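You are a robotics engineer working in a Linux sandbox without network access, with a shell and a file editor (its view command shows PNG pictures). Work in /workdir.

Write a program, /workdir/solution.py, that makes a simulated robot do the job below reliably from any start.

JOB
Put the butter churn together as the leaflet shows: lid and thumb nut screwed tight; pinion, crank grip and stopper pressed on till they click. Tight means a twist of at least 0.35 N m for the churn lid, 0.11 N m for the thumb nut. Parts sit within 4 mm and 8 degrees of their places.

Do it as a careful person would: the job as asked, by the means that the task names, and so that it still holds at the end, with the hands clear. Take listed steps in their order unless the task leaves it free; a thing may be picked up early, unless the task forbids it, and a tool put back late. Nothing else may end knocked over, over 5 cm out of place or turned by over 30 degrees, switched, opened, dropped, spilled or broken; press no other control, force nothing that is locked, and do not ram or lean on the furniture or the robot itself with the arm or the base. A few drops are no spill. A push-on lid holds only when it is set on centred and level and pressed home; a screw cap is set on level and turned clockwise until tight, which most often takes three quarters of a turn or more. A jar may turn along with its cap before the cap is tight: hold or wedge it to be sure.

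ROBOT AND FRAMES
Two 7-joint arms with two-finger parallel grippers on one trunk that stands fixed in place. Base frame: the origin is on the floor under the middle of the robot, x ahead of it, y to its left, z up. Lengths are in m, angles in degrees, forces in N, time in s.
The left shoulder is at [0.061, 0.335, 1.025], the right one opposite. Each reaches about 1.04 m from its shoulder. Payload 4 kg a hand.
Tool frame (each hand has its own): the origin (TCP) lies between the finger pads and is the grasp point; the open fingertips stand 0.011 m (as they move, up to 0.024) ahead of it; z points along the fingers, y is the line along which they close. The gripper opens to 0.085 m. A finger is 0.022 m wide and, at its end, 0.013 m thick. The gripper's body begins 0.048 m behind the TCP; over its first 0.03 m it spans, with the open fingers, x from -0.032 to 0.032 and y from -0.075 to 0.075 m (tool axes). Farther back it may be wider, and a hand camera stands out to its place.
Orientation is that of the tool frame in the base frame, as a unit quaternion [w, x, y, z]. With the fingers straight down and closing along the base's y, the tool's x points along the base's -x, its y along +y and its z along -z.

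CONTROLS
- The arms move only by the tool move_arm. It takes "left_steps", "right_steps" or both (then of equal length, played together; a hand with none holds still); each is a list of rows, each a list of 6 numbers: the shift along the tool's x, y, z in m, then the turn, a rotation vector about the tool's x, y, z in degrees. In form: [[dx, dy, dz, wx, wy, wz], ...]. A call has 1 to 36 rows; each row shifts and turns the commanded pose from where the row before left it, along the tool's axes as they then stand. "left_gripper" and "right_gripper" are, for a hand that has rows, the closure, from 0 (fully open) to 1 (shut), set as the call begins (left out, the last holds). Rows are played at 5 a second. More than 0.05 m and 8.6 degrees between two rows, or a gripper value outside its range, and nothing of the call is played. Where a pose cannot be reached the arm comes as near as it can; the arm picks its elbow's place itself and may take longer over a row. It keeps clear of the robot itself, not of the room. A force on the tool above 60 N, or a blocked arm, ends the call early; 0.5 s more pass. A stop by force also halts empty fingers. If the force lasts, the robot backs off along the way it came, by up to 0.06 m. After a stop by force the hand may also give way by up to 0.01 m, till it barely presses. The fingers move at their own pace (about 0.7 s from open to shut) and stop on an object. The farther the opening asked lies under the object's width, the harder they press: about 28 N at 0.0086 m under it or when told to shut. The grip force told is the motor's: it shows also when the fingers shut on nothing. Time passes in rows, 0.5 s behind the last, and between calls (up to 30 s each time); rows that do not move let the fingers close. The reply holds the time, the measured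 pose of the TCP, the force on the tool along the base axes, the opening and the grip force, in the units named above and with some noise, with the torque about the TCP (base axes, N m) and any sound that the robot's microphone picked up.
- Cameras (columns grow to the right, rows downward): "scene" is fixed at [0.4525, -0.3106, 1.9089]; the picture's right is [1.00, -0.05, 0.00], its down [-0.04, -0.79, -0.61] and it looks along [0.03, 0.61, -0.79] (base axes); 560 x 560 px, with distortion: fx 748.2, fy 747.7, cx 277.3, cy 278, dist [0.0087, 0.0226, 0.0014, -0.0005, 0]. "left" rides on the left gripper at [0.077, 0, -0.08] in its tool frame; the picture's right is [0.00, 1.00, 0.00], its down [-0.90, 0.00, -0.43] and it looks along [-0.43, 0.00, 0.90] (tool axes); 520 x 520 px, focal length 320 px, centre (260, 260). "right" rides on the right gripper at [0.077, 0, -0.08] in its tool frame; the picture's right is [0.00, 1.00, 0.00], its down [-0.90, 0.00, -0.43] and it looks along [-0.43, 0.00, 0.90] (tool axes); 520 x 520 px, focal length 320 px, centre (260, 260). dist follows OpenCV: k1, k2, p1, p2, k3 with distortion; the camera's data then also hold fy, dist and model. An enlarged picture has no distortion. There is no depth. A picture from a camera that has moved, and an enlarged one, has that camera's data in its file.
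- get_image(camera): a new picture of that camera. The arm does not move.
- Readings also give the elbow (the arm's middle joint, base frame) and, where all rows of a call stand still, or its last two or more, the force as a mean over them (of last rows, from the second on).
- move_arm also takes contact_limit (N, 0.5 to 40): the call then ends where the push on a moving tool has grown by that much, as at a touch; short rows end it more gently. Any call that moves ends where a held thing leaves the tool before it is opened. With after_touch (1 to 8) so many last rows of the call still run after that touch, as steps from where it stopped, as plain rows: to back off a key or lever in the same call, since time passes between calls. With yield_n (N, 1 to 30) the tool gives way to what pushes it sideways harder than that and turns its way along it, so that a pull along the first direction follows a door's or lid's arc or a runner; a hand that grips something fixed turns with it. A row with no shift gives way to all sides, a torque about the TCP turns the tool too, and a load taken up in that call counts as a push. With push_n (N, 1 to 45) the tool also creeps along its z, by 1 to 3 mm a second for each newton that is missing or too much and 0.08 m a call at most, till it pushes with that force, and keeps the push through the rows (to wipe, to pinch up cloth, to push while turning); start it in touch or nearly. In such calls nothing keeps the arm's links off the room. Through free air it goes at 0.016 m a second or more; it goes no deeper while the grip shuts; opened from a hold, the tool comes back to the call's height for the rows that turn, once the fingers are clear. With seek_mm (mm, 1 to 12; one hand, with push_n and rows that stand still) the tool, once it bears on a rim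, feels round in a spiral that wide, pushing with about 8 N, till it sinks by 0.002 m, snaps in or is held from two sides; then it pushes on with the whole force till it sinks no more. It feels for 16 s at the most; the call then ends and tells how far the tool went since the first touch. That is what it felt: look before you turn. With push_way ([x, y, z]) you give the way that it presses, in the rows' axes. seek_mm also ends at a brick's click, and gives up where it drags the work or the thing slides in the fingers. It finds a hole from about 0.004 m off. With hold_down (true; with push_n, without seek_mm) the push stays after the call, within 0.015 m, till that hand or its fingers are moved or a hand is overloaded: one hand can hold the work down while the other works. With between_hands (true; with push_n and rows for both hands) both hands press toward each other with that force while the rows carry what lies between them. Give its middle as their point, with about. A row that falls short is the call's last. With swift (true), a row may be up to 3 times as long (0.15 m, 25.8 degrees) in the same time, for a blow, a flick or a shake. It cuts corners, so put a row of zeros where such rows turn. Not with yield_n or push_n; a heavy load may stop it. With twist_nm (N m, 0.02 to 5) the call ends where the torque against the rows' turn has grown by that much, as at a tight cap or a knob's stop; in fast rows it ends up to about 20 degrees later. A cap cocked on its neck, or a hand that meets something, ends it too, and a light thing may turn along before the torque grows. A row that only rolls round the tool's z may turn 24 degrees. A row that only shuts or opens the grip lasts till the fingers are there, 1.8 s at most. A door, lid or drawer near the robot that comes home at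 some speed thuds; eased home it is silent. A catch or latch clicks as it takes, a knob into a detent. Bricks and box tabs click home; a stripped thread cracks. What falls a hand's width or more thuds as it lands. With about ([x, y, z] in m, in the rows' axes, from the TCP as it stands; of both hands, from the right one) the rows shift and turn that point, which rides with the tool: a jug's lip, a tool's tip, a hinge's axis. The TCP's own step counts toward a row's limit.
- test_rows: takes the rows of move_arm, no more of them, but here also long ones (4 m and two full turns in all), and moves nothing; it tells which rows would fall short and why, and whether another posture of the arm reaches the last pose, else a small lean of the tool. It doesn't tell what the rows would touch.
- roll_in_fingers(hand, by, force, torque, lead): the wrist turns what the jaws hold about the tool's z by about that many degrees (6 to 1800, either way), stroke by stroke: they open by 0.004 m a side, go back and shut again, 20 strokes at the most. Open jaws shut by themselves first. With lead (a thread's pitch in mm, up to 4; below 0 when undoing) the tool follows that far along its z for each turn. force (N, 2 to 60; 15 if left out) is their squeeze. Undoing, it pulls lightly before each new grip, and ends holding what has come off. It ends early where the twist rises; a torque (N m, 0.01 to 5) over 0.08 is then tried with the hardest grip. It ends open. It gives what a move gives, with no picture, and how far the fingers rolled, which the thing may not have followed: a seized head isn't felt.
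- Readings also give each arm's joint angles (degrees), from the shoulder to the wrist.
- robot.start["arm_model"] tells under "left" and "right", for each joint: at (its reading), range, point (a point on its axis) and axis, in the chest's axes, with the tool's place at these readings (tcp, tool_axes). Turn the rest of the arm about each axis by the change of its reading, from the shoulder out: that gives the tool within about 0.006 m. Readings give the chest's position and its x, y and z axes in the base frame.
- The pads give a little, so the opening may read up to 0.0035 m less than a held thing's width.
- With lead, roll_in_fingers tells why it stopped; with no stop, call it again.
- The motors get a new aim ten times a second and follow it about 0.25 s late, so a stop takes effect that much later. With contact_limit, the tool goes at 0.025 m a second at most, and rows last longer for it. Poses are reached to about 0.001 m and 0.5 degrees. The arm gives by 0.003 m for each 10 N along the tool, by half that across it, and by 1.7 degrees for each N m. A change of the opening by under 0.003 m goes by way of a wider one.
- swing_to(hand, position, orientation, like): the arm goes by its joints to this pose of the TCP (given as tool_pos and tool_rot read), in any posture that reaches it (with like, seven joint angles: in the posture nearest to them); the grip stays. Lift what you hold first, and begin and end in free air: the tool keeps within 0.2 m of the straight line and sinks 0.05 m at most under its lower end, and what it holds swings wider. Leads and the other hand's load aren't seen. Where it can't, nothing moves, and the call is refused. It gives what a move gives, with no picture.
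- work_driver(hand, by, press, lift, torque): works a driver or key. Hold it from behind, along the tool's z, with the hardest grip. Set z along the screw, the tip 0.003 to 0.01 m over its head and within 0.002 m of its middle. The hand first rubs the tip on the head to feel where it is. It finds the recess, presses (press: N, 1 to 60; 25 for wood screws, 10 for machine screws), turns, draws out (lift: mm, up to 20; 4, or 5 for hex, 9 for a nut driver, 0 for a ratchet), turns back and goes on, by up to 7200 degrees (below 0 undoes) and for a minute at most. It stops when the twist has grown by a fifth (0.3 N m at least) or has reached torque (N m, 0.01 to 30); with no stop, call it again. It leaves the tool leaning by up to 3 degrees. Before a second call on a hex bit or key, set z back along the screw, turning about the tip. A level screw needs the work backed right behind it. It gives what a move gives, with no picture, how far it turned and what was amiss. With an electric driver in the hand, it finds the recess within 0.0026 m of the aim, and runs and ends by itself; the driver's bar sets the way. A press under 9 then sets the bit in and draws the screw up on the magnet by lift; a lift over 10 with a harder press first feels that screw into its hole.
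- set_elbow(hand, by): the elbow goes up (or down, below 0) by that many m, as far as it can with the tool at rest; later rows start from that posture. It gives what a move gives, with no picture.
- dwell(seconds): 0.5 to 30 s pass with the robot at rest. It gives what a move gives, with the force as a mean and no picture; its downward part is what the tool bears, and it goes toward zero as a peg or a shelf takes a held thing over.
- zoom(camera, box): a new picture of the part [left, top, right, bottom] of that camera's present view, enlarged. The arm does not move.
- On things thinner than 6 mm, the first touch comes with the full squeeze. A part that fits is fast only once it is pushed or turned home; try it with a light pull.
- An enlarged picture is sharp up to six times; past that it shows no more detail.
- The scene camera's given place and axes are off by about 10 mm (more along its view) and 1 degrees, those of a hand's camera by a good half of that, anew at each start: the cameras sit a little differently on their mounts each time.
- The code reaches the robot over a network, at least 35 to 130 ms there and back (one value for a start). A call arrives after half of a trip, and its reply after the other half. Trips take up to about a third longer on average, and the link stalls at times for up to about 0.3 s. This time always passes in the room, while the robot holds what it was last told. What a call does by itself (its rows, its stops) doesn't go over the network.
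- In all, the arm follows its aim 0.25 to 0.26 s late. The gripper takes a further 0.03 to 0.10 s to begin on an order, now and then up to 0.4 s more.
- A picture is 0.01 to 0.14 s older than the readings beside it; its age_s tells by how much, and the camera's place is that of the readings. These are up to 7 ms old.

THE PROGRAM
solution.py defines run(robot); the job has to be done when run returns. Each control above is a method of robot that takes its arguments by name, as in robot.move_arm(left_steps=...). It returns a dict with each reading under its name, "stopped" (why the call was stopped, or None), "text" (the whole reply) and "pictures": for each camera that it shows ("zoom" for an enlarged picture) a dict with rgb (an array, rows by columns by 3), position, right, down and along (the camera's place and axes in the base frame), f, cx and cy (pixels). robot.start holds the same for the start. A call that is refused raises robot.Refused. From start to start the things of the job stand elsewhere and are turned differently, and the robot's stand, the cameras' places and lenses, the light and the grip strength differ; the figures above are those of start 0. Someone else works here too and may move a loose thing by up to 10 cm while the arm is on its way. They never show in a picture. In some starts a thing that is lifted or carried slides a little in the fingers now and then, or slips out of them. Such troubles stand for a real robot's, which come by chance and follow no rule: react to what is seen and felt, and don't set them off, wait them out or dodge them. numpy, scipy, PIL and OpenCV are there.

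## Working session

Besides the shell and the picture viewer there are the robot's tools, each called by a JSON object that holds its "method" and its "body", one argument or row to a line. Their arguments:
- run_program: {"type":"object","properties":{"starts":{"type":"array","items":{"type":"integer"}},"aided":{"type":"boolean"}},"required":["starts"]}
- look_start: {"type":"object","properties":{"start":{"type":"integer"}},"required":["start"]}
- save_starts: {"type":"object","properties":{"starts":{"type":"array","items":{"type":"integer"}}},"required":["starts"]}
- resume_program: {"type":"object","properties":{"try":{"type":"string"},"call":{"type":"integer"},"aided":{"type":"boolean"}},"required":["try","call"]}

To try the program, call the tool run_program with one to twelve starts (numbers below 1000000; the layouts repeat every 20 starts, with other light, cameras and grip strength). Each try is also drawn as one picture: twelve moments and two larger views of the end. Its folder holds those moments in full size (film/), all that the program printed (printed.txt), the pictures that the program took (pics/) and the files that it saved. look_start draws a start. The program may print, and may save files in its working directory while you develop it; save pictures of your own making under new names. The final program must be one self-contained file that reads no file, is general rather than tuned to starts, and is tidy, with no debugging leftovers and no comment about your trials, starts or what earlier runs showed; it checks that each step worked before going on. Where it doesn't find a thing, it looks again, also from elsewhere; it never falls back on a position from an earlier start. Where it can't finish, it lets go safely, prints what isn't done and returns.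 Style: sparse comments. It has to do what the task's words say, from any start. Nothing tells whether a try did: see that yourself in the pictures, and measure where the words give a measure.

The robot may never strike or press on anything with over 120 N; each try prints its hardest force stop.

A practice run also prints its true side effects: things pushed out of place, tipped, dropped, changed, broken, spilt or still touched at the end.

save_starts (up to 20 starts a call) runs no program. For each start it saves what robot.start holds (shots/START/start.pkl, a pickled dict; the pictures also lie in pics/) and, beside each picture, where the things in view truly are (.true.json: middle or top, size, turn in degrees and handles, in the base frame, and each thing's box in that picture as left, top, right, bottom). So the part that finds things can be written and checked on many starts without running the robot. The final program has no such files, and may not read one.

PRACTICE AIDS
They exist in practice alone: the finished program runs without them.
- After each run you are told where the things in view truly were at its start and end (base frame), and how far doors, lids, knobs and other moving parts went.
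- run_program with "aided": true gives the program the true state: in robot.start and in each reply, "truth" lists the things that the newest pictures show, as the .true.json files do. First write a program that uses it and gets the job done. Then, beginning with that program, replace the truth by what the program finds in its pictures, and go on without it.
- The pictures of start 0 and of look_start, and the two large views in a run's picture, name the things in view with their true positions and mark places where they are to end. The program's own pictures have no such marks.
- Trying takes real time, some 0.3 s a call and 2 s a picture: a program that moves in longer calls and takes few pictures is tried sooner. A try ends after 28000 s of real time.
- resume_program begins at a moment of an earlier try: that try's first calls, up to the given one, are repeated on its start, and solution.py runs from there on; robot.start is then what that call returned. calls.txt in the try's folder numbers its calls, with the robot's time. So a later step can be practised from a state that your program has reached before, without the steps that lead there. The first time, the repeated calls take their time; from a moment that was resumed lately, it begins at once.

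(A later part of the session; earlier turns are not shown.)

{"method": "run_program", "body": {
  "starts": [263,264,265,266,267,268]
}}

```text
start 263: the program ran to its end; ended at 706 s after 336 calls; force stops 0; side effects: none; picture: runs/080_start263/film.png
truly, at the start (base frame, m): churn jar middle [0.5, 0.498, 0.802], turned -43.0 degrees; churn dasher middle [0.504, 0.675, 0.829], turned 28.0 degrees; shaft bush middle [0.323, 0.487, 0.75], turned 31.0 degrees; drive gear middle [0.276, 0.625, 0.752], turned 40.0 degrees; churn crank middle [0.583, 0.3, 0.756], turned -61.0 degrees; churn lid middle [0.716, 0.381, 0.782], turned -35.0 degrees; pinion gear middle [0.402, 0.657, 0.75], turned 23.0 degrees; thumb nut middle [0.517, 0.287, 0.751], turned 30.0 degrees; crank grip middle [0.617, 0.214, 0.762], turned 52.0 degrees; stopper middle [0.472, 0.752, 0.754], turned 75.0 degrees; dasher block middle [0.504, 0.675, 0.754], turned 28.0 degrees; churn leaflet middle [0.806, 0.634, 0.873], turned -41.0 degrees
truly, at the end (base frame, m): churn jar middle [0.515, 0.485, 0.802], turned -28.0 degrees; churn dasher middle [0.539, 0.472, 0.828], turned 6.0 degrees; shaft bush middle [0.539, 0.472, 0.883], turned 35.0 degrees; drive gear middle [0.57, 0.456, 0.906], turned 22.0 degrees; churn crank middle [0.598, 0.441, 0.934], turned -29.0 degrees; churn lid middle [0.539, 0.472, 0.896], turned -27.0 degrees; pinion gear middle [0.539, 0.472, 0.904], turned -16.0 degrees; thumb nut middle [0.571, 0.456, 0.942], turned -54.0 degrees; crank grip middle [0.624, 0.426, 0.951], turned 71.0 degrees; stopper middle [0.509, 0.488, 0.885], turned 39.0 degrees
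The churn is put together.

start 264: the program ran to its end; ended at 652 s after 354 calls; force stops 0; side effects: none; picture: runs/080_start264/film.png
truly, at the start (base frame, m): churn jar middle [0.562, 0.542, 0.802], turned -17.0 degrees; churn dasher middle [0.425, 0.644, 0.829], turned 74.0 degrees; shaft bush middle [0.358, 0.429, 0.75], turned 74.0 degrees; drive gear middle [0.299, 0.68, 0.752], turned 55.0 degrees; churn crank middle [0.561, 0.274, 0.756], turned 3.0 degrees; churn lid middle [0.681, 0.406, 0.782], turned -34.0 degrees; pinion gear middle [0.429, 0.482, 0.75], turned 82.0 degrees; thumb nut middle [0.734, 0.306, 0.751], turned 8.0 degrees; crank grip middle [0.66, 0.157, 0.762], turned 79.0 degrees; stopper middle [0.327, 0.612, 0.754], turned 32.0 degrees; dasher block middle [0.425, 0.644, 0.754], turned 74.0 degrees
truly, at the end (base frame, m): churn jar middle [0.564, 0.542, 0.802], turned -19.0 degrees; churn dasher middle [0.589, 0.534, 0.828], turned 50.0 degrees; shaft bush middle [0.589, 0.534, 0.883], turned 72.0 degrees; drive gear middle [0.622, 0.521, 0.906], turned 6.0 degrees; churn crank middle [0.651, 0.51, 0.934], turned -21.0 degrees; churn lid middle [0.589, 0.534, 0.896], turned -21.0 degrees; pinion gear middle [0.589, 0.534, 0.904], turned 72.0 degrees; thumb nut middle [0.623, 0.521, 0.942], turned -108.0 degrees; crank grip middle [0.68, 0.499, 0.951], turned 118.0 degrees; stopper middle [0.557, 0.545, 0.885], turned 2.0 degrees; dasher block middle [0.425, 0.644, 0.754], turned 74.0 degrees
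The churn is put together.

start 265: the program ran to its end; ended at 618 s after 294 calls; force stops 0; side effects: none; picture: runs/080_start265/film.png
truly, at the start (base frame, m): churn jar middle [0.577, 0.522, 0.802], turned -26.0 degrees; churn dasher middle [0.409, 0.611, 0.829], turned 72.0 degrees; shaft bush middle [0.459, 0.426, 0.75], turned 28.0 degrees; drive gear middle [0.305, 0.648, 0.752], turned 33.0 degrees; churn crank middle [0.539, 0.301, 0.756], turned -50.0 degrees; churn lid middle [0.683, 0.368, 0.782], turned -27.0 degrees; pinion gear middle [0.349, 0.521, 0.75], turned 49.0 degrees; thumb nut middle [0.61, 0.241, 0.751], turned 29.0 degrees; crank grip middle [0.82, 0.335, 0.762], turned 49.0 degrees; stopper middle [0.328, 0.719, 0.754], turned 75.0 degrees; dasher block middle [0.409, 0.611, 0.754], turned 72.0 degrees
truly, at the end (base frame, m): churn jar middle [0.577, 0.52, 0.802], turned -32.0 degrees; churn dasher middle [0.6, 0.507, 0.828], turned 48.0 degrees; shaft bush middle [0.6, 0.507, 0.883], turned 34.0 degrees; drive gear middle [0.63, 0.486, 0.906], turned -5.0 degrees; churn crank middle [0.655, 0.469, 0.934], turned -34.0 degrees; churn lid middle [0.6, 0.506, 0.896], turned -34.0 degrees; pinion gear middle [0.6, 0.507, 0.904], turned 18.0 degrees; thumb nut middle [0.63, 0.486, 0.942], turned -78.0 degrees; crank grip middle [0.68, 0.452, 0.951], turned 47.0 degrees; stopper middle [0.572, 0.526, 0.885], turned 22.0 degrees; dasher block middle [0.409, 0.611, 0.754], turned 72.0 degrees
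The churn is put together.

start 266: the program ran to its end; ended at 679 s after 342 calls; force stops 0; side effects: none; picture: runs/080_start266/film.png
truly, at the start (base frame, m): churn jar middle [0.5, 0.509, 0.802], turned -45.0 degrees; churn dasher middle [0.527, 0.688, 0.829], turned 25.0 degrees; shaft bush middle [0.421, 0.4, 0.75], turned 36.0 degrees; drive gear middle [0.394, 0.639, 0.752], turned 78.0 degrees; churn crank middle [0.58, 0.294, 0.756], turned -39.0 degrees; churn lid middle [0.708, 0.418, 0.782], turned -22.0 degrees; pinion gear middle [0.326, 0.54, 0.75], turned 72.0 degrees; thumb nut middle [0.527, 0.251, 0.751], turned 47.0 degrees; crank grip middle [0.785, 0.32, 0.762], turned 28.0 degrees; stopper middle [0.337, 0.677, 0.754], turned 66.0 degrees; dasher block middle [0.527, 0.688, 0.754], turned 25.0 degrees; churn leaflet middle [0.744, 0.755, 0.873], turned -38.0 degrees
truly, at the end (base frame, m): churn jar middle [0.516, 0.499, 0.802], turned -115.0 degrees; churn dasher middle [0.505, 0.475, 0.828], turned -67.0 degrees; shaft bush middle [0.505, 0.474, 0.883], turned 24.0 degrees; drive gear middle [0.489, 0.441, 0.906], turned -17.0 degrees; churn crank middle [0.479, 0.413, 0.934], turned -111.0 degrees; churn lid middle [0.505, 0.474, 0.896], turned -114.0 degrees; pinion gear middle [0.505, 0.475, 0.904], turned -22.0 degrees; thumb nut middle [0.49, 0.442, 0.942], turned -113.0 degrees; crank grip middle [0.468, 0.384, 0.951], turned 36.0 degrees; stopper middle [0.519, 0.505, 0.885], turned -58.0 degrees
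The churn is put together.

start 267: the program ran to its end; ended at 630 s after 312 calls; force stops 0; side effects: none; picture: runs/080_start267/film.png
truly, at the start (base frame, m): churn jar middle [0.54, 0.548, 0.802], turned -22.0 degrees; churn dasher middle [0.459, 0.704, 0.829], turned 24.0 degrees; shaft bush middle [0.462, 0.422, 0.75], turned 14.0 degrees; drive gear middle [0.26, 0.608, 0.752], turned 49.0 degrees; churn crank middle [0.549, 0.286, 0.756], turned -43.0 degrees; churn lid middle [0.713, 0.402, 0.782], turned -20.0 degrees; pinion gear middle [0.298, 0.48, 0.75], turned 33.0 degrees; thumb nut middle [0.624, 0.327, 0.751], turned 79.0 degrees; crank grip middle [0.81, 0.301, 0.762], turned 76.0 degrees; stopper middle [0.358, 0.729, 0.754], turned 54.0 degrees; dasher block middle [0.459, 0.704, 0.754], turned 24.0 degrees
truly, at the end (base frame, m): churn jar middle [0.542, 0.547, 0.802], turned -17.0 degrees; churn dasher middle [0.568, 0.539, 0.828], turned 12.0 degrees; shaft bush middle [0.568, 0.539, 0.883], turned 21.0 degrees; drive gear middle [0.6, 0.526, 0.906], turned 16.0 degrees; churn crank middle [0.629, 0.514, 0.934], turned -24.0 degrees; churn lid middle [0.567, 0.539, 0.896], turned -22.0 degrees; pinion gear middle [0.568, 0.539, 0.904], turned 5.0 degrees; thumb nut middle [0.601, 0.526, 0.942], turned -23.0 degrees; crank grip middle [0.657, 0.501, 0.951], turned 83.0 degrees; stopper middle [0.536, 0.551, 0.885], turned 24.0 degrees
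The churn is put together.

start 268: the program ran to its end; ended at 648 s after 351 calls; force stops 0; side effects: none; picture: runs/080_start268/film.png
truly, at the start (base frame, m): churn jar middle [0.551, 0.511, 0.802], turned -21.0 degrees; churn dasher middle [0.444, 0.679, 0.829], turned 41.0 degrees; shaft bush middle [0.344, 0.449, 0.75], turned 15.0 degrees; drive gear middle [0.309, 0.644, 0.752], turned 23.0 degrees; churn crank middle [0.485, 0.312, 0.756], turned -21.0 degrees; churn lid middle [0.678, 0.367, 0.782], turned 3.0 degrees; pinion gear middle [0.404, 0.586, 0.75], turned 19.0 degrees; thumb nut middle [0.585, 0.275, 0.751], turned 50.0 degrees; crank grip middle [0.783, 0.302, 0.762], turned 41.0 degrees; stopper middle [0.334, 0.731, 0.754], turned 74.0 degrees; dasher block middle [0.444, 0.679, 0.754], turned 41.0 degrees
truly, at the end (base frame, m): churn jar middle [0.551, 0.513, 0.802], turned -25.0 degrees; churn dasher middle [0.575, 0.502, 0.828], turned 15.0 degrees; shaft bush middle [0.575, 0.502, 0.883], turned 11.0 degrees; drive gear middle [0.608, 0.486, 0.906], turned -16.0 degrees; churn crank middle [0.636, 0.474, 0.934], turned -24.0 degrees; churn lid middle [0.575, 0.501, 0.896], turned -25.0 degrees; pinion gear middle [0.575, 0.502, 0.904], turned 1.0 degrees; thumb nut middle [0.608, 0.486, 0.942], turned -49.0 degrees; crank grip middle [0.664, 0.461, 0.951], turned 55.0 degrees; stopper middle [0.545, 0.516, 0.885], turned 30.0 degrees; dasher block middle [0.444, 0.679, 0.754], turned 41.0 degrees
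The churn is put together.
```

View /workdir/runs/080_start266/film.png

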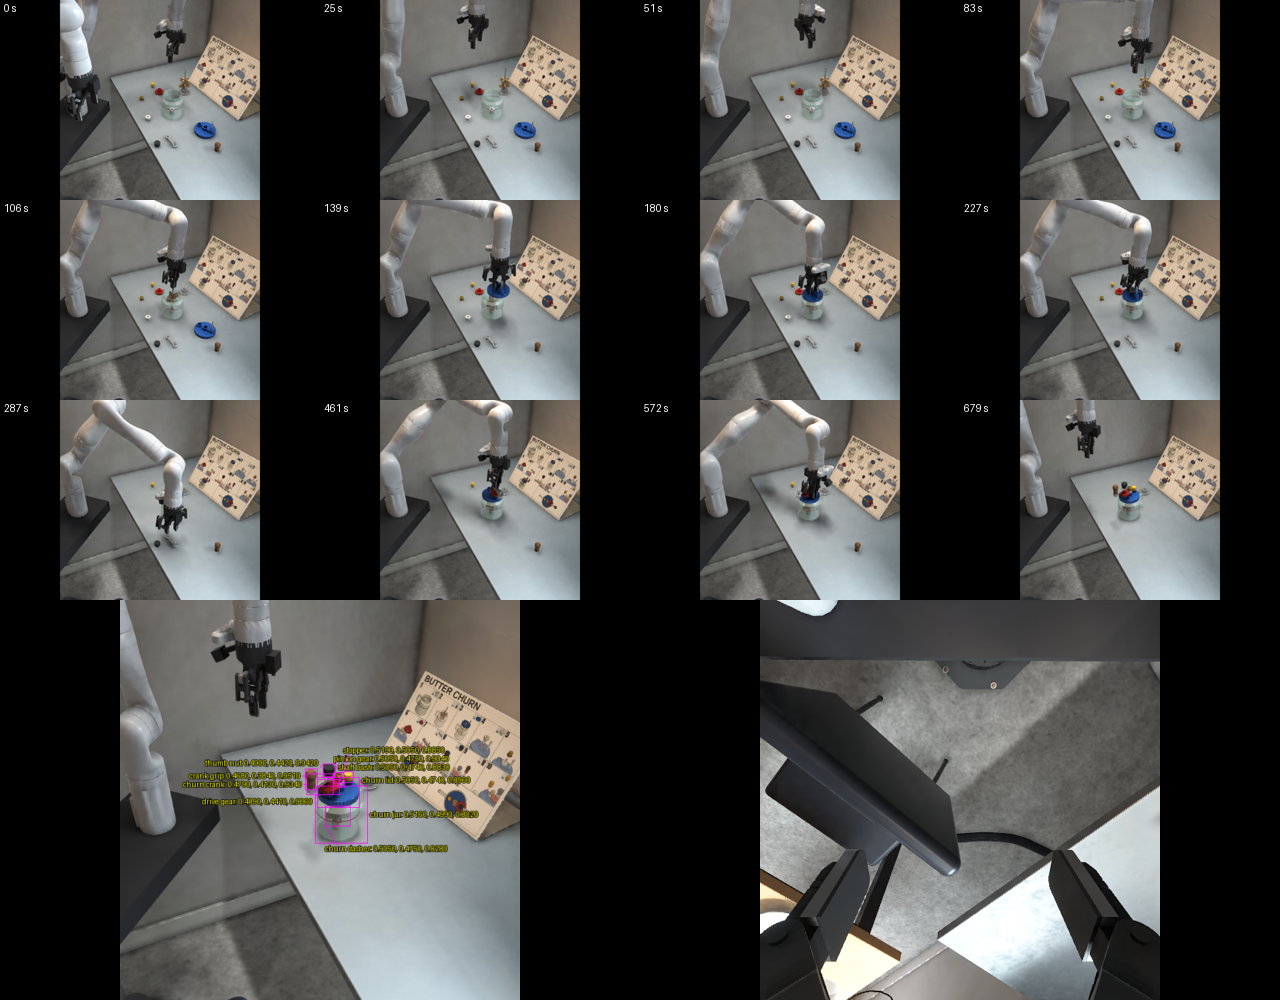

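```bash
cd /workdir && cat dev/g_job.py
```

```text
# ----------------------------------------------------------------- the job

class Job(Bench):
    presses = 0

    def seat(self, name):
        host, place, _ = SEATS[name]
        return self.at[host] @ Pose(np.multiply(place, MM))

    def yaws_for(self, name):
        """The lid and the crank are to end pointing away from the handle, the gear's teeth between the pinion's."""
        if name == "gear":
            phase = wrap(self.at["lid"].yaw - self.at["pinion"].yaw, 36) / 36
            return (np.arange(26) + phase - 0.5) * 360 / 26
        return {"lid": [-7.5], "crank": [0]}.get(name, range(0, 360, 10))

    def places(self, name):
        return [(yaw, self.seat(name) @ Pose(R=spin(yaw))) for yaw in self.yaws_for(name)]

    def reaches(self, places, in_hand):
        return any(workable(place @ in_hand.inv()) for _, place in places)

    def upright_grasps(self, name):
        """For a far seat the hand has to lean."""
        places = self.places(name)
        for cost, tool, opening in super().upright_grasps(name):
            yield cost + 15 * (not self.reaches(places, tool.inv() @ self.at[name])), tool, opening

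    @property
    def clicked(self):
        return self.hand.heard.rfind("snap") > self.hand.heard.rfind("pop")

    def on_seat(self, name):
        off = self.seat(name).inv() @ self.at[name]
        low, high = -0.009 if name in SCREWED else -0.004, 0.006 if name in PRESSED else 0.003
        turned = name == "crank" and abs(off.yaw) > 20
        return np.hypot(*off.p[:2]) < 0.006 and low < off.p[2] < high and off.tilt < 9 and not turned

    # ---- looking at the churn

    def find_jar(self):
        """What the hand holds may hide the handle, so the jar is taken to have kept its heading."""
        heading = self.at["jar"].R
        self.search("jar")
        self.put("jar", Pose(self.at["jar"].p, heading))

    def find_lid(self):
        """Look down on the churn from one side after another, however it may have been moved or turned."""
        shape, top = lid_with(self.churn), POOR
        for yaw in (-20, -90, -160):
            self.travel(above(self.at["lid"].p, self.table + 0.32, yaw), WIDEST)
            view = self.hand.look()
            view.screen(view.screens + self.things(view, set(self.at) - {self.held}))
            fit = locate(view, shape, [self.at["lid"]], 0.11, ON_TABLE, 180)
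            if fit.score > top:
                top = fit.score
                self.put("lid", fit.pose)
            if top > SURE:
                break

    def sight_churn(self, name, swing=0):
        view, shape, pose = self.picture_of(name), SHAPES[name], self.at[name]
        fit = best([refine([view], shape, pose, ON_TABLE), locate(view, shape, [pose], 0.012, ON_TABLE, swing)])
        if fit.score < (0.3 if np.linalg.norm(fit.pose.p - pose.p) < 0.003 else GOOD):
            self.forget(name)
            self.find_lid() if name == "lid" else self.find_jar()
            raise Trouble("the churn is not where it was")
        self.put(name, fit.pose if name == "lid" else Pose(fit.pose.p, pose.R))
        self.astray = False
        return view

    def sight_handle(self):
        """Look down on the jar from one side after another, until its heading is beyond doubt."""
        sights = []
        for yaw in (-20, -90, -160):
            self.travel(above(self.at["jar"].p, self.table + 0.29, yaw), WIDEST)
            view = self.sight_churn("jar")
            sights.append(jar_heading(view, self.at["jar"].p))
            if sights[-1][0] > 2:
                break
        self.at["jar"] = Pose(self.at["jar"].p, spin(max(sights)[1]))

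    def shaft_tip(self):
        """The dasher leans a little in its bearing; under the lid only the end of its shaft shows."""
        shape = SHAFT_END if "lid" in self.churn else SHAPES["dasher"]
        guess = Pose(self.seat("dasher").p, spin(self.at["dasher"].yaw))
        view = self.hand.look(guess(shape.middle), 2 * shape.reach + 0.04)
        view.screen(view.screens + self.things(view, ["dasher"]))
        if shape is SHAFT_END:
            fit = locate(view, shape, [Pose(guess.p, spin(bearing(guess.p - view.pose.p)))], 0.007, ON_TABLE[:5] + (0,))
        else:
            fit = best(refine([view], shape, pose, (0.3, 0.3, 0.3, 0.7, 0.7, 8), hinge=(0, 0, 0.012))
                       for pose in leanings(guess, 1.2, 2.6))
        return fit.pose(UP * shape.height)

    def look_over(self, name):
        """Go above a seat and sight the churn, which work on it may have dragged."""
        self.travel(above(self.seat(name).p, self.table + 0.3), WIDEST)
        if "lid" in self.churn:
            self.sight_churn("lid", 20)

    def sight_on_seat(self, name, swing):
        """The best fit of a part on its seat, fast or still loose; the dasher may lean, the crank droops."""
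        seat = self.seat(name)
        if name in self.at:
            seat = seat @ Pose(R=spin(self.at[name].yaw - seat.yaw))
        view = self.picture_of(name, seat, 0.14 if name == "crank" and swing > 30 else 0.035)
        if name == "crank":
            droop = turn((0, 1, 0), 1.5 if "nut" in self.churn else 5)
            guesses, swing = [seat @ Pose(R=spin(a) @ droop) for a in np.arange(-swing, swing + 1, 2)], 0
        elif name == "dasher":
            guesses = leanings(seat, 2.8) + leanings(seat.raised(0.022), 2.8)
        else:
            heights = (-NUT_TRAVEL, -NUT_TRAVEL / 2) if name == "nut" else (0.003,) if name in PRESSED else ()
            guesses = [seat.raised(height) for height in (0, *heights)]
        reach = 0.012 if name == "dasher" else 0.006
        return locate(view, SHAPES[name], guesses, reach, (1, 1, 0.7, 0.5, 0.5, 5), swing)

    def sight_crank(self):
        fit = self.sight_on_seat("crank", 10)
        if fit.score < GOOD:
            self.look_over("crank")
            self.at["crank"] = self.sight_on_seat("crank", 180).pose
            raise Trouble("the crank is not where it was")
        self.at["crank"] = fit.pose

    def see_seated(self, name, swing):
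        fit = self.sight_on_seat(name, swing)
        self.at[name] = fit.pose
        if name not in PRESSED and not (fit.score > GOOD and self.on_seat(name)):
            self.forget(name)
            raise Trouble("it did not stay on its seat")

    def sight_in_jar(self):
        view, shape = self.picture_of("dasher", self.seat("dasher").raised(0.03), 0.09), SHAPES["dasher"]
        rough = locate(view, shape, leanings_in(self.at["jar"]), 0.035, (4, 4, 6, 3, 3, 6)).pose
        depths = [rough.shifted(unit(rough(shape.middle) - view.pose.p) * d) for d in np.linspace(-0.024, 0.024, 7)]
        return best(locate(view, shape, leanings(pose, 3), 0.008, (2, 2, 3, 2, 2, 4), 4) for pose in depths)

    def find(self, name):
        """A part that fell near the churn may have landed on its seat, the dasher also beside it."""
        seat, fit = self.seat(name), Fit(None, 0.0)
        if np.linalg.norm((self.last_seen.get(name, SHOULDER) - seat.p)[:2]) < 0.05:
            self.look_over(name)
            fit = self.sight_on_seat(name, 180)
            if name == "dasher" and fit.score < SURE:
                fit = best([fit, self.sight_in_jar()])
        if fit.score > (SURE if name == "dasher" else 0.75) or self.search(name):
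            if fit.score < GOOD:
                self.last_seen[name] = seat.p
                raise Trouble("it is nowhere to be seen")
            self.at[name] = fit.pose

    # ---- fitting

    def hover(self, place, target):
        """Bring the held part near `place`, but so that it does not hide `target` from the camera."""
        tool = self.tool_for(place.at_height(self.top_of_churn() + 0.025))
        camera = tool @ CAMERA
        ray = camera.R @ [0, -0.47 if self.held == "lid" else -0.33, 1]
        self.travel(within_reach(tool.shifted(target - camera.p - ray * (target - camera.p)[2] / ray[2])))

    def insist_on_grip(self):
        self.check_grip()
        if not self.well_held():
            raise Trouble("it has slid in the fingers")

    def set_on(self, name):
        """Slide the held part onto its seat."""
        *_, yaw, place = self.choose((0, self.tool_for(place), self.hand.opening + 0.012, yaw, place)
                                     for yaw, place in self.places(name))
        host = "lid" if "lid" in self.churn else "jar"
        self.hover(place, self.middle(host))
        self.sight_churn(host, 10 if host == "lid" else 0)
        if name == "grip":
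            self.hover(place, self.seat(name).p)
            self.sight_crank()
        seat = self.seat(name) @ Pose(R=spin(yaw))
        over = seat.shifted(seat.axis * SEATS[name][2] * MM)
        if name == "lid":
            over.p[:2] = self.shaft_tip()[:2]
        self.insist_on_grip()
        self.travel(self.tool_for(over.raised(0.115 if name == "dasher" else 0.035)))
        self.insist_on_grip()
        if name == "bush":
            over.p[:2] = self.shaft_tip()[:2]
        if self.lower(over.raised(0.02 if name == "lid" else 0.008)) or not self.slide_on(seat, over):
            self.hand.go(self.tool_for(self.load.at_height(over.p[2] + 0.025)), speed=0.008)
            self.misses += 1
            raise Trouble("it does not go on")
        self.seated = True

    def slide_on(self, seat, over):
        """Lower the held part from `over`; whether it came to bear on its seat."""
        hand, sought = self.hand, self.held == "bush"
        slack = {"dasher": 0.007, "lid": 0.004}.get(self.held, 0.002)
        for _ in range(6):
            entry = [over.raised(h) for h in (0.003, -0.007) if self.load.p[2] > over.p[2] + h + 0.002 > seat.p[2]]
            self.lower(*entry, seat.raised(-0.002))
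            before = self.load.p[2]
            if not self.clicked:
                hand.press(7)
            height = self.load.p[2]
            if self.clicked or height < seat.p[2] + slack:
                return height > seat.p[2] - max(slack, 0.004)
            if height > before - 0.001:
                if height < over.p[2] - 0.004 or sought:
                    return self.held in PRESSED and height < over.p[2] - 0.004
                hand.press(8, seek_mm=3)
                sought = True
        return False

    def press_home(self):
        for force in (7, 12, 18):
            if not self.clicked:
                self.hand.press(force)
        self.presses += 1
        self.release()

    def regrip_lid(self):
        hand = self.hand
        grasp = hand.pose.turned(spin(180), self.load.p)
        self.release(0.016)
        hand.go(hand.pose.raised(0.085))
        hand.go(*glide(hand.aim, grasp.raised(0.085)))
        hand.lift_elbow()
        hand.go(grasp.raised(0.05), speed=0.015)
        hand.go(grasp, speed=0.005, contact_limit=6)
        self.close_on("lid", PARTS["lid"].width)
        self.seated = True

    def strain(self, force, angle, pivot):
        """Turn a little further and tell the twist.

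        Pressing down keeps the jar from turning along; giving way sideways keeps it flat on its foot."""
        hand = self.hand
        rows = hand.clockwise(angle, pivot, 1.5)
        rows[0][:3] += hand.aim.R.T @ np.multiply(hand.read("ft_force"), (0.3 * MM, 0.3 * MM, 0))
        hand.press(force, rows + [STILL] * 3)
        return hand.read("wrist_torque")[2]

    def turn_jar_back(self):
        """Unpressed, a jar that has turned along follows its tight lid back."""
        hand = self.hand
        hand.press(1)
        turned = wrap(self.at["jar"].yaw - self.load.yaw - POST_PLAY)
        if 8 < turned < 75:
            hand.go(*glide(hand.aim, hand.aim.turned(spin(turned), self.load.p)))

    def screw_lid(self):
        hand, snug, strained = self.hand, False, 0
        for _ in range(40):
            room = wrist_turn(hand.aim) + 275
            if room < 5:
                self.regrip_lid()
            elif not snug:
                snug = hand.press(18, hand.clockwise(room, self.load.p, 6), twist_nm=0.15)
            else:
                strained += 1
                twist = self.strain(25 if strained < 9 else 35, 4.5, self.load.p)
                if twist > LID_TWIST:
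                    break
                snug = twist > 0.1
        else:
            raise GiveUp("the lid does not get tight")
        if self.seat("lid").p[2] - self.load.p[2] < 0.001:
            raise GiveUp("the lid binds on its thread")
        self.turn_jar_back()
        self.release(0.016)
        self.put("jar", Pose(self.at["lid"].p, self.at["jar"].R).at_height(self.table))
        self.at["lid"] = self.at["jar"].raised(LID_TIGHT)
        self.churn.append("lid")
        self.travel(Pose(self.at["lid"].p + UP * 0.15, pointing(self.at["jar"].yaw)))
        hand.lift_elbow()
        self.sight_churn("lid", 180)

    def tighten_nut(self):
        """Whether it gets tight; one reading of the twist is too noisy to go by."""
        hand, twists = self.hand, []
        back = max(-150 - wrist_turn(hand.aim), 0)
        hand.go(*glide(hand.aim, hand.aim.turned(spin(back), hand.aim.p)))
        hand.set_fingers(0)
        while len(twists) < 45 and wrist_turn(hand.aim) > -275 and sum(twists[-3:]) / 3 < NUT_TWIST:
            twists.append(self.strain(12, 1.5 if max(twists[-2:], default=1) > 0.06 else 4.5, hand.aim.p))
        return sum(twists[-3:]) / 3 >= NUT_TWIST

    def screw_nut(self):
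        """Rolling does not press the jar down, so it ends before the nut bears."""
        seat = self.seat("nut")
        self.hand.roll(NUT_RUN, 0.07, NUT_PITCH)
        tight = self.tighten_nut()
        self.release()
        self.put("lid", self.at["lid"].shifted((self.at["nut"].p - seat.p) * [1, 1, 0]))
        self.find_lid()
        self.look_over("nut")
        self.see_seated("nut", 180)
        if not tight:
            raise Trouble("it does not get tight")
        if seat.p[2] - self.at["nut"].p[2] < NUT_TRAVEL / 2:
            raise GiveUp("the nut binds on its thread")
        self.churn.append("nut")

    def square_crank(self):
        """The nut drags the crank round; fingers that close about its pin bring it back."""
        for _ in range(12):
            self.look_over("crank")
            self.at["crank"], seat = self.sight_on_seat("crank", 180).pose, self.seat("crank")
            off = wrap(self.at["crank"].yaw - seat.yaw)
            if abs(off) < 3:
                break
            goal = seat @ Pose(R=spin(off - np.clip(off, -22, 22)))
            tips = goal(np.add(SEATS["grip"][1], (0, 0, 5)) * MM)
            axes = [(abs(lean), pointing(goal.yaw + yaw, lean)) for yaw in (0, 180) for lean in range(-32, 33, 8)]
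            tool, wide = self.choose((cost, Pose(tips - R[:, 2] * tip_reach(0.01), R), 0.07) for cost, R in axes)
            self.travel(backed(tool, 0.05), wide)
            if not self.hand.go(tool, speed=0.005, contact_limit=6):
                for opening in (0.04, 0.02, 0.01, 0.06):
                    self.hand.set_fingers(opening)
        else:
            print("The crank does not point the way that the leaflet shows.")

    def fasten(self, name):
        """Make the part on its seat fast, let go of it and see that it stays there."""
        if not self.held and (name in SCREWED or name in PRESSED and not self.clicked):
            self.take_hold(name)
            self.seated = True
        if name in SCREWED:
            return self.screw_lid() if name == "lid" else self.screw_nut()
        if self.held:
            self.press_home() if name in PRESSED else self.release(0.022 if name == "dasher" else 0.012)
            self.hand.go(*way_out(self.hand.pose, 0.06), speed=0.02)
            self.see_seated(name, 20)
        if name in PRESSED and not self.clicked:
            if self.presses < 4 or np.linalg.norm(self.at[name].p - self.seat(name).p) > 0.004:
                raise Trouble("it does not click")
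            print(f"No click was heard from the {name}, but it is pressed down to its seat.")
        self.churn.append(name)

    def take_off(self, name):
        """Lift a part that seems to sit badly on the churn; if it does not come away, it is fast on its seat."""
        self.take_hold(name)
        grasp = self.hand.aim
        self.seated = bool(self.hand.go(grasp.raised(0.03), speed=0.003, contact_limit=3))
        self.hand.go(grasp, speed=0.003) if self.seated else self.check_grip()

    def advance(self, name):
        """Do what comes next for this part."""
        if name not in self.at:
            self.find(name)
        elif self.seated or not self.held and self.on_seat(name):
            self.fasten(name)
        elif not self.held:
            self.take_off(name) if self.at[name].p[2] > self.table + 0.1 else self.pick(name)
        elif self.well_held() and self.misses < 3 and self.reaches(self.places(name), self.in_hand):
            self.set_on(name)
        else:
            self.put_down()

    def persist(self, step, done):
        troubles = []
        for _ in range(50):
            if done() or len(troubles) > 13:
                break
            try:
                if not self.held:
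                    self.hand.untwist(LOOKOUTS[0])
                step()
            except (Trouble, self.robot.Refused) as trouble:
                troubles.append(str(trouble))
                self.awkward.append(self.chosen)
                if isinstance(trouble, Lost):
                    self.lose()
        if not done():
            raise GiveUp(troubles[-1] if troubles else "it cannot be grasped squarely")

    def see_through(self, step):
        results = []
        self.persist(lambda: results.append(step()), lambda: results)

    def assemble(self):
        with suppress(Trouble):
            Hand(self.robot, "right").go(PARKED)
        self.see_through(self.survey)
        self.see_through(self.sight_handle)
        for name in ORDER:
            self.hand.heard, self.presses = "", 0
            self.persist(lambda: self.advance(name), lambda: name in self.churn)
            if name in ("dasher", "nut"):
                self.see_through(self.sight_handle if name == "dasher" else self.square_crank)

    def withdraw(self):
        """Put down what is held and take the hand clear."""
        for _ in range(4):
            try:
                if self.held:
                    self.release(0.016) if self.seated else self.put_down()
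                return self.travel(CLEAR)
            except Lost:
                self.lose()
            except Exception as trouble:
                print("Withdrawing:", trouble)


def run(robot):
    job = Job(robot)
    try:
        job.assemble()
    except Exception as reason:
        print(f"Stopped: {reason}. Not fitted:", ", ".join(name for name in ORDER if name not in job.churn))
    else:
        print("The churn is put together.")
    job.withdraw()
```

```bash
cd /workdir && grep -v "move_arm\|zoom\|get_image\|test_rows" runs/080_start266/calls.txt; ls runs/080_start266/pics | grep png | tr '\n' ' '; ls runs/080_start266/film
```

```text
129 167.5 s set_elbow
141 197.5 s set_elbow
233 400.8 s roll_in_fingers
234 460.7 s roll_in_fingers
235 473.8 s roll_in_fingers
245 515.5 s roll_in_fingers
282 574.3 s set_elbow
000_left.png 000_right.png 000_scene.png 003_zoom.png 004_zoom.png 005_zoom.png 007_zoom.png 008_zoom.png 009_zoom.png 010_zoom.png 012_zoom.png 013_zoom.png 014_zoom.png 016_zoom.png 017_zoom.png 018_zoom.png 019_zoom.png 020_zoom.png 021_zoom.png 023_zoom.png 024_zoom.png 025_zoom.png 027_zoom.png 030_zoom.png 031_zoom.png 032_zoom.png 033_zoom.png 034_zoom.png 035_zoom.png 036_zoom.png 039_zoom.png 040_zoom.png 041_zoom.png 042_zoom.png 043_zoom.png 044_zoom.png 045_zoom.png 047_zoom.png 048_zoom.png 049_zoom.png 050_zoom.png 051_zoom.png 052_zoom.png 053_zoom.png 054_zoom.png 055_zoom.png 056_zoom.png 057_zoom.png 059_zoom.png 060_zoom.png 061_zoom.png 062_zoom.png 063_zoom.png 064_zoom.png 065_zoom.png 066_zoom.png 067_zoom.png 068_zoom.png 069_zoom.png 070_zoom.png 071_zoom.png 074_zoom.png 075_zoom.png 076_zoom.png 078_zoom.png 079_zoom.png 080_zoom.png 083_zoom.png 084_zoom.png 085_zoom.png 087_zoom.png 088_zoom.png 089_zoom.png 092_zoom.png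 093_zoom.png 094_zoom.png 097_zoom.png 099_zoom.png 106_zoom.png 108_zoom.png 109_zoom.png 112_zoom.png 121_zoom.png 124_zoom.png 127_zoom.png 133_zoom.png 136_zoom.png 137_zoom.png 138_zoom.png 140_zoom.png 167_zoom.png 170_zoom.png 175_zoom.png 178_zoom.png 179_zoom.png 181_zoom.png 182_zoom.png 190_zoom.png 192_zoom.png 198_zoom.png 200_zoom.png 201_zoom.png 203_zoom.png 209_zoom.png 211_zoom.png 216_zoom.png 219_zoom.png 220_zoom.png 222_zoom.png 229_zoom.png 232_zoom.png 237_zoom.png 239_zoom.png 240_zoom.png 242_zoom.png 250_zoom.png 252_zoom.png 258_zoom.png 260_zoom.png 261_zoom.png 263_zoom.png 325_zoom.png 327_zoom.png 328_zoom.png 330_zoom.png 331_zoom.png 340_zoom.png 341_zoom.png 343_zoom.png 348_zoom.png 350_zoom.png 353_zoom.png 354_zoom.png 356_zoom.png 363_zoom.png 365_zoom.png 370_zoom.png 372_zoom.png 373_zoom.png 375_zoom.png 384_zoom.png 00_0s.png
01_25s.png
02_51s.png
03_83s.png
04_106s.png
05_139s.png
06_180s.png
07_227s.png
08_287s.png
09_461s.png
10_572s.png
11_679s.png
```

```bash
cd /workdir && python3 - <<'E'
from PIL import Image, ImageDraw
import glob
fs=sorted(glob.glob('runs/080_start266/film/*.png'))[5:]
W=Image.new('RGB',(4*330,2*330))
for i,f in enumerate(fs):
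    im=Image.open(f).convert('RGB'); s=im.size[0]/560
    c=im.crop([int(v*s) for v in (235,195,385,345)]).resize((330,330),Image.LANCZOS); ImageDraw.Draw(c).text((3,3),f.split('/')[-1],fill='yellow')
    W.paste(c,(i%4*330,i//4*330))
W.save('/tmp/f266.png')
fs=[f for f in sorted(glob.glob('runs/080_start266/pics/*.png')) if 160<int(f.split('/')[-1][:3])<345]
W=Image.new('RGB',(7*200,5*200))
for i,f in enumerate(fs[:35]):
    c=Image.open(f).convert('RGB').resize((200,200)); ImageDraw.Draw(c).text((3,3),f.split('/')[-1][:3],fill='yellow'); W.paste(c,(i%7*200,i//7*200))
W.save('/tmp/p266.png'); print(len(fs))
E
sed -n 222,300p runs/080_start266/calls.txt | tr '\n' ';'; cat dev/d_hand.py | sed -n '/def roll/,/^    def [a-z_]*(self.*):$/p' | head -60
```

```text
39
222 321.3 s move_arm;223 322.9 s move_arm;224 323.0 s zoom;225 327.3 s move_arm;226 327.4 s zoom;227 327.8 s zoom;228 329.2 s move_arm;229 329.3 s zoom;230 331.5 s move_arm;231 333.3 s move_arm;232 334.9 s move_arm;233 400.8 s roll_in_fingers;234 460.7 s roll_in_fingers;235 473.8 s roll_in_fingers;236 475.0 s move_arm;237 476.2 s move_arm;238 477.6 s move_arm;239 479.4 s move_arm;240 481.2 s move_arm;241 483.0 s move_arm;242 484.8 s move_arm;243 486.6 s move_arm;244 487.6 s move_arm;245 515.5 s roll_in_fingers;246 520.5 s move_arm;247 521.3 s move_arm;248 522.7 s move_arm;249 524.5 s move_arm;250 526.3 s move_arm;251 528.1 s move_arm;252 529.5 s move_arm;253 530.9 s move_arm;254 532.7 s move_arm;255 534.1 s move_arm;256 535.5 s move_arm;257 536.9 s move_arm;258 538.3 s move_arm;259 539.7 s move_arm;260 541.1 s move_arm;261 542.9 s move_arm;262 544.7 s move_arm;263 546.0 s move_arm;264 547.5 s move_arm;265 548.8 s move_arm;266 550.2 s move_arm;267 551.6 s move_arm;268 553.0 s move_arm;269 554.4 s move_arm;270 556.0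 s move_arm;271 557.4 s move_arm;272 558.8 s move_arm;273 560.2 s move_arm;274 561.6 s move_arm;275 563.0 s move_arm;276 564.4 s move_arm;277 566.2 s move_arm;278 568.0 s move_arm;279 569.4 s move_arm;280 571.0 s move_arm;281 572.0 s move_arm;282 574.3 s set_elbow;283 575.7 s move_arm;284 583.0 s move_arm;285 583.0 s zoom;286 587.7 s move_arm;287 587.8 s zoom;288 588.5 s zoom;289 590.1 s move_arm;290 590.2 s zoom;291 590.6 s zoom;292 597.1 s move_arm;293 600.1 s move_arm;294 601.3 s move_arm;295 602.3 s move_arm;296 603.3 s move_arm;297 604.5 s move_arm;298 609.7 s move_arm;299 609.8 s zoom;300 610.2 s zoom;    def roll(self, angle, torque, pitch):
        """Run a nut down between the fingers, by that angle or until it comes to a stop."""
        for _ in range(5):
            if angle < 6 or self.note(self.robot.roll_in_fingers(hand=self.side, by=min(angle, 1800), force=20,
                                                                 torque=torque, lead=pitch)):
                break
            angle -= self.reply["fingers rolled"]
        self.aim = self.pose

    def lift_elbow(self, sag=0.0):
```

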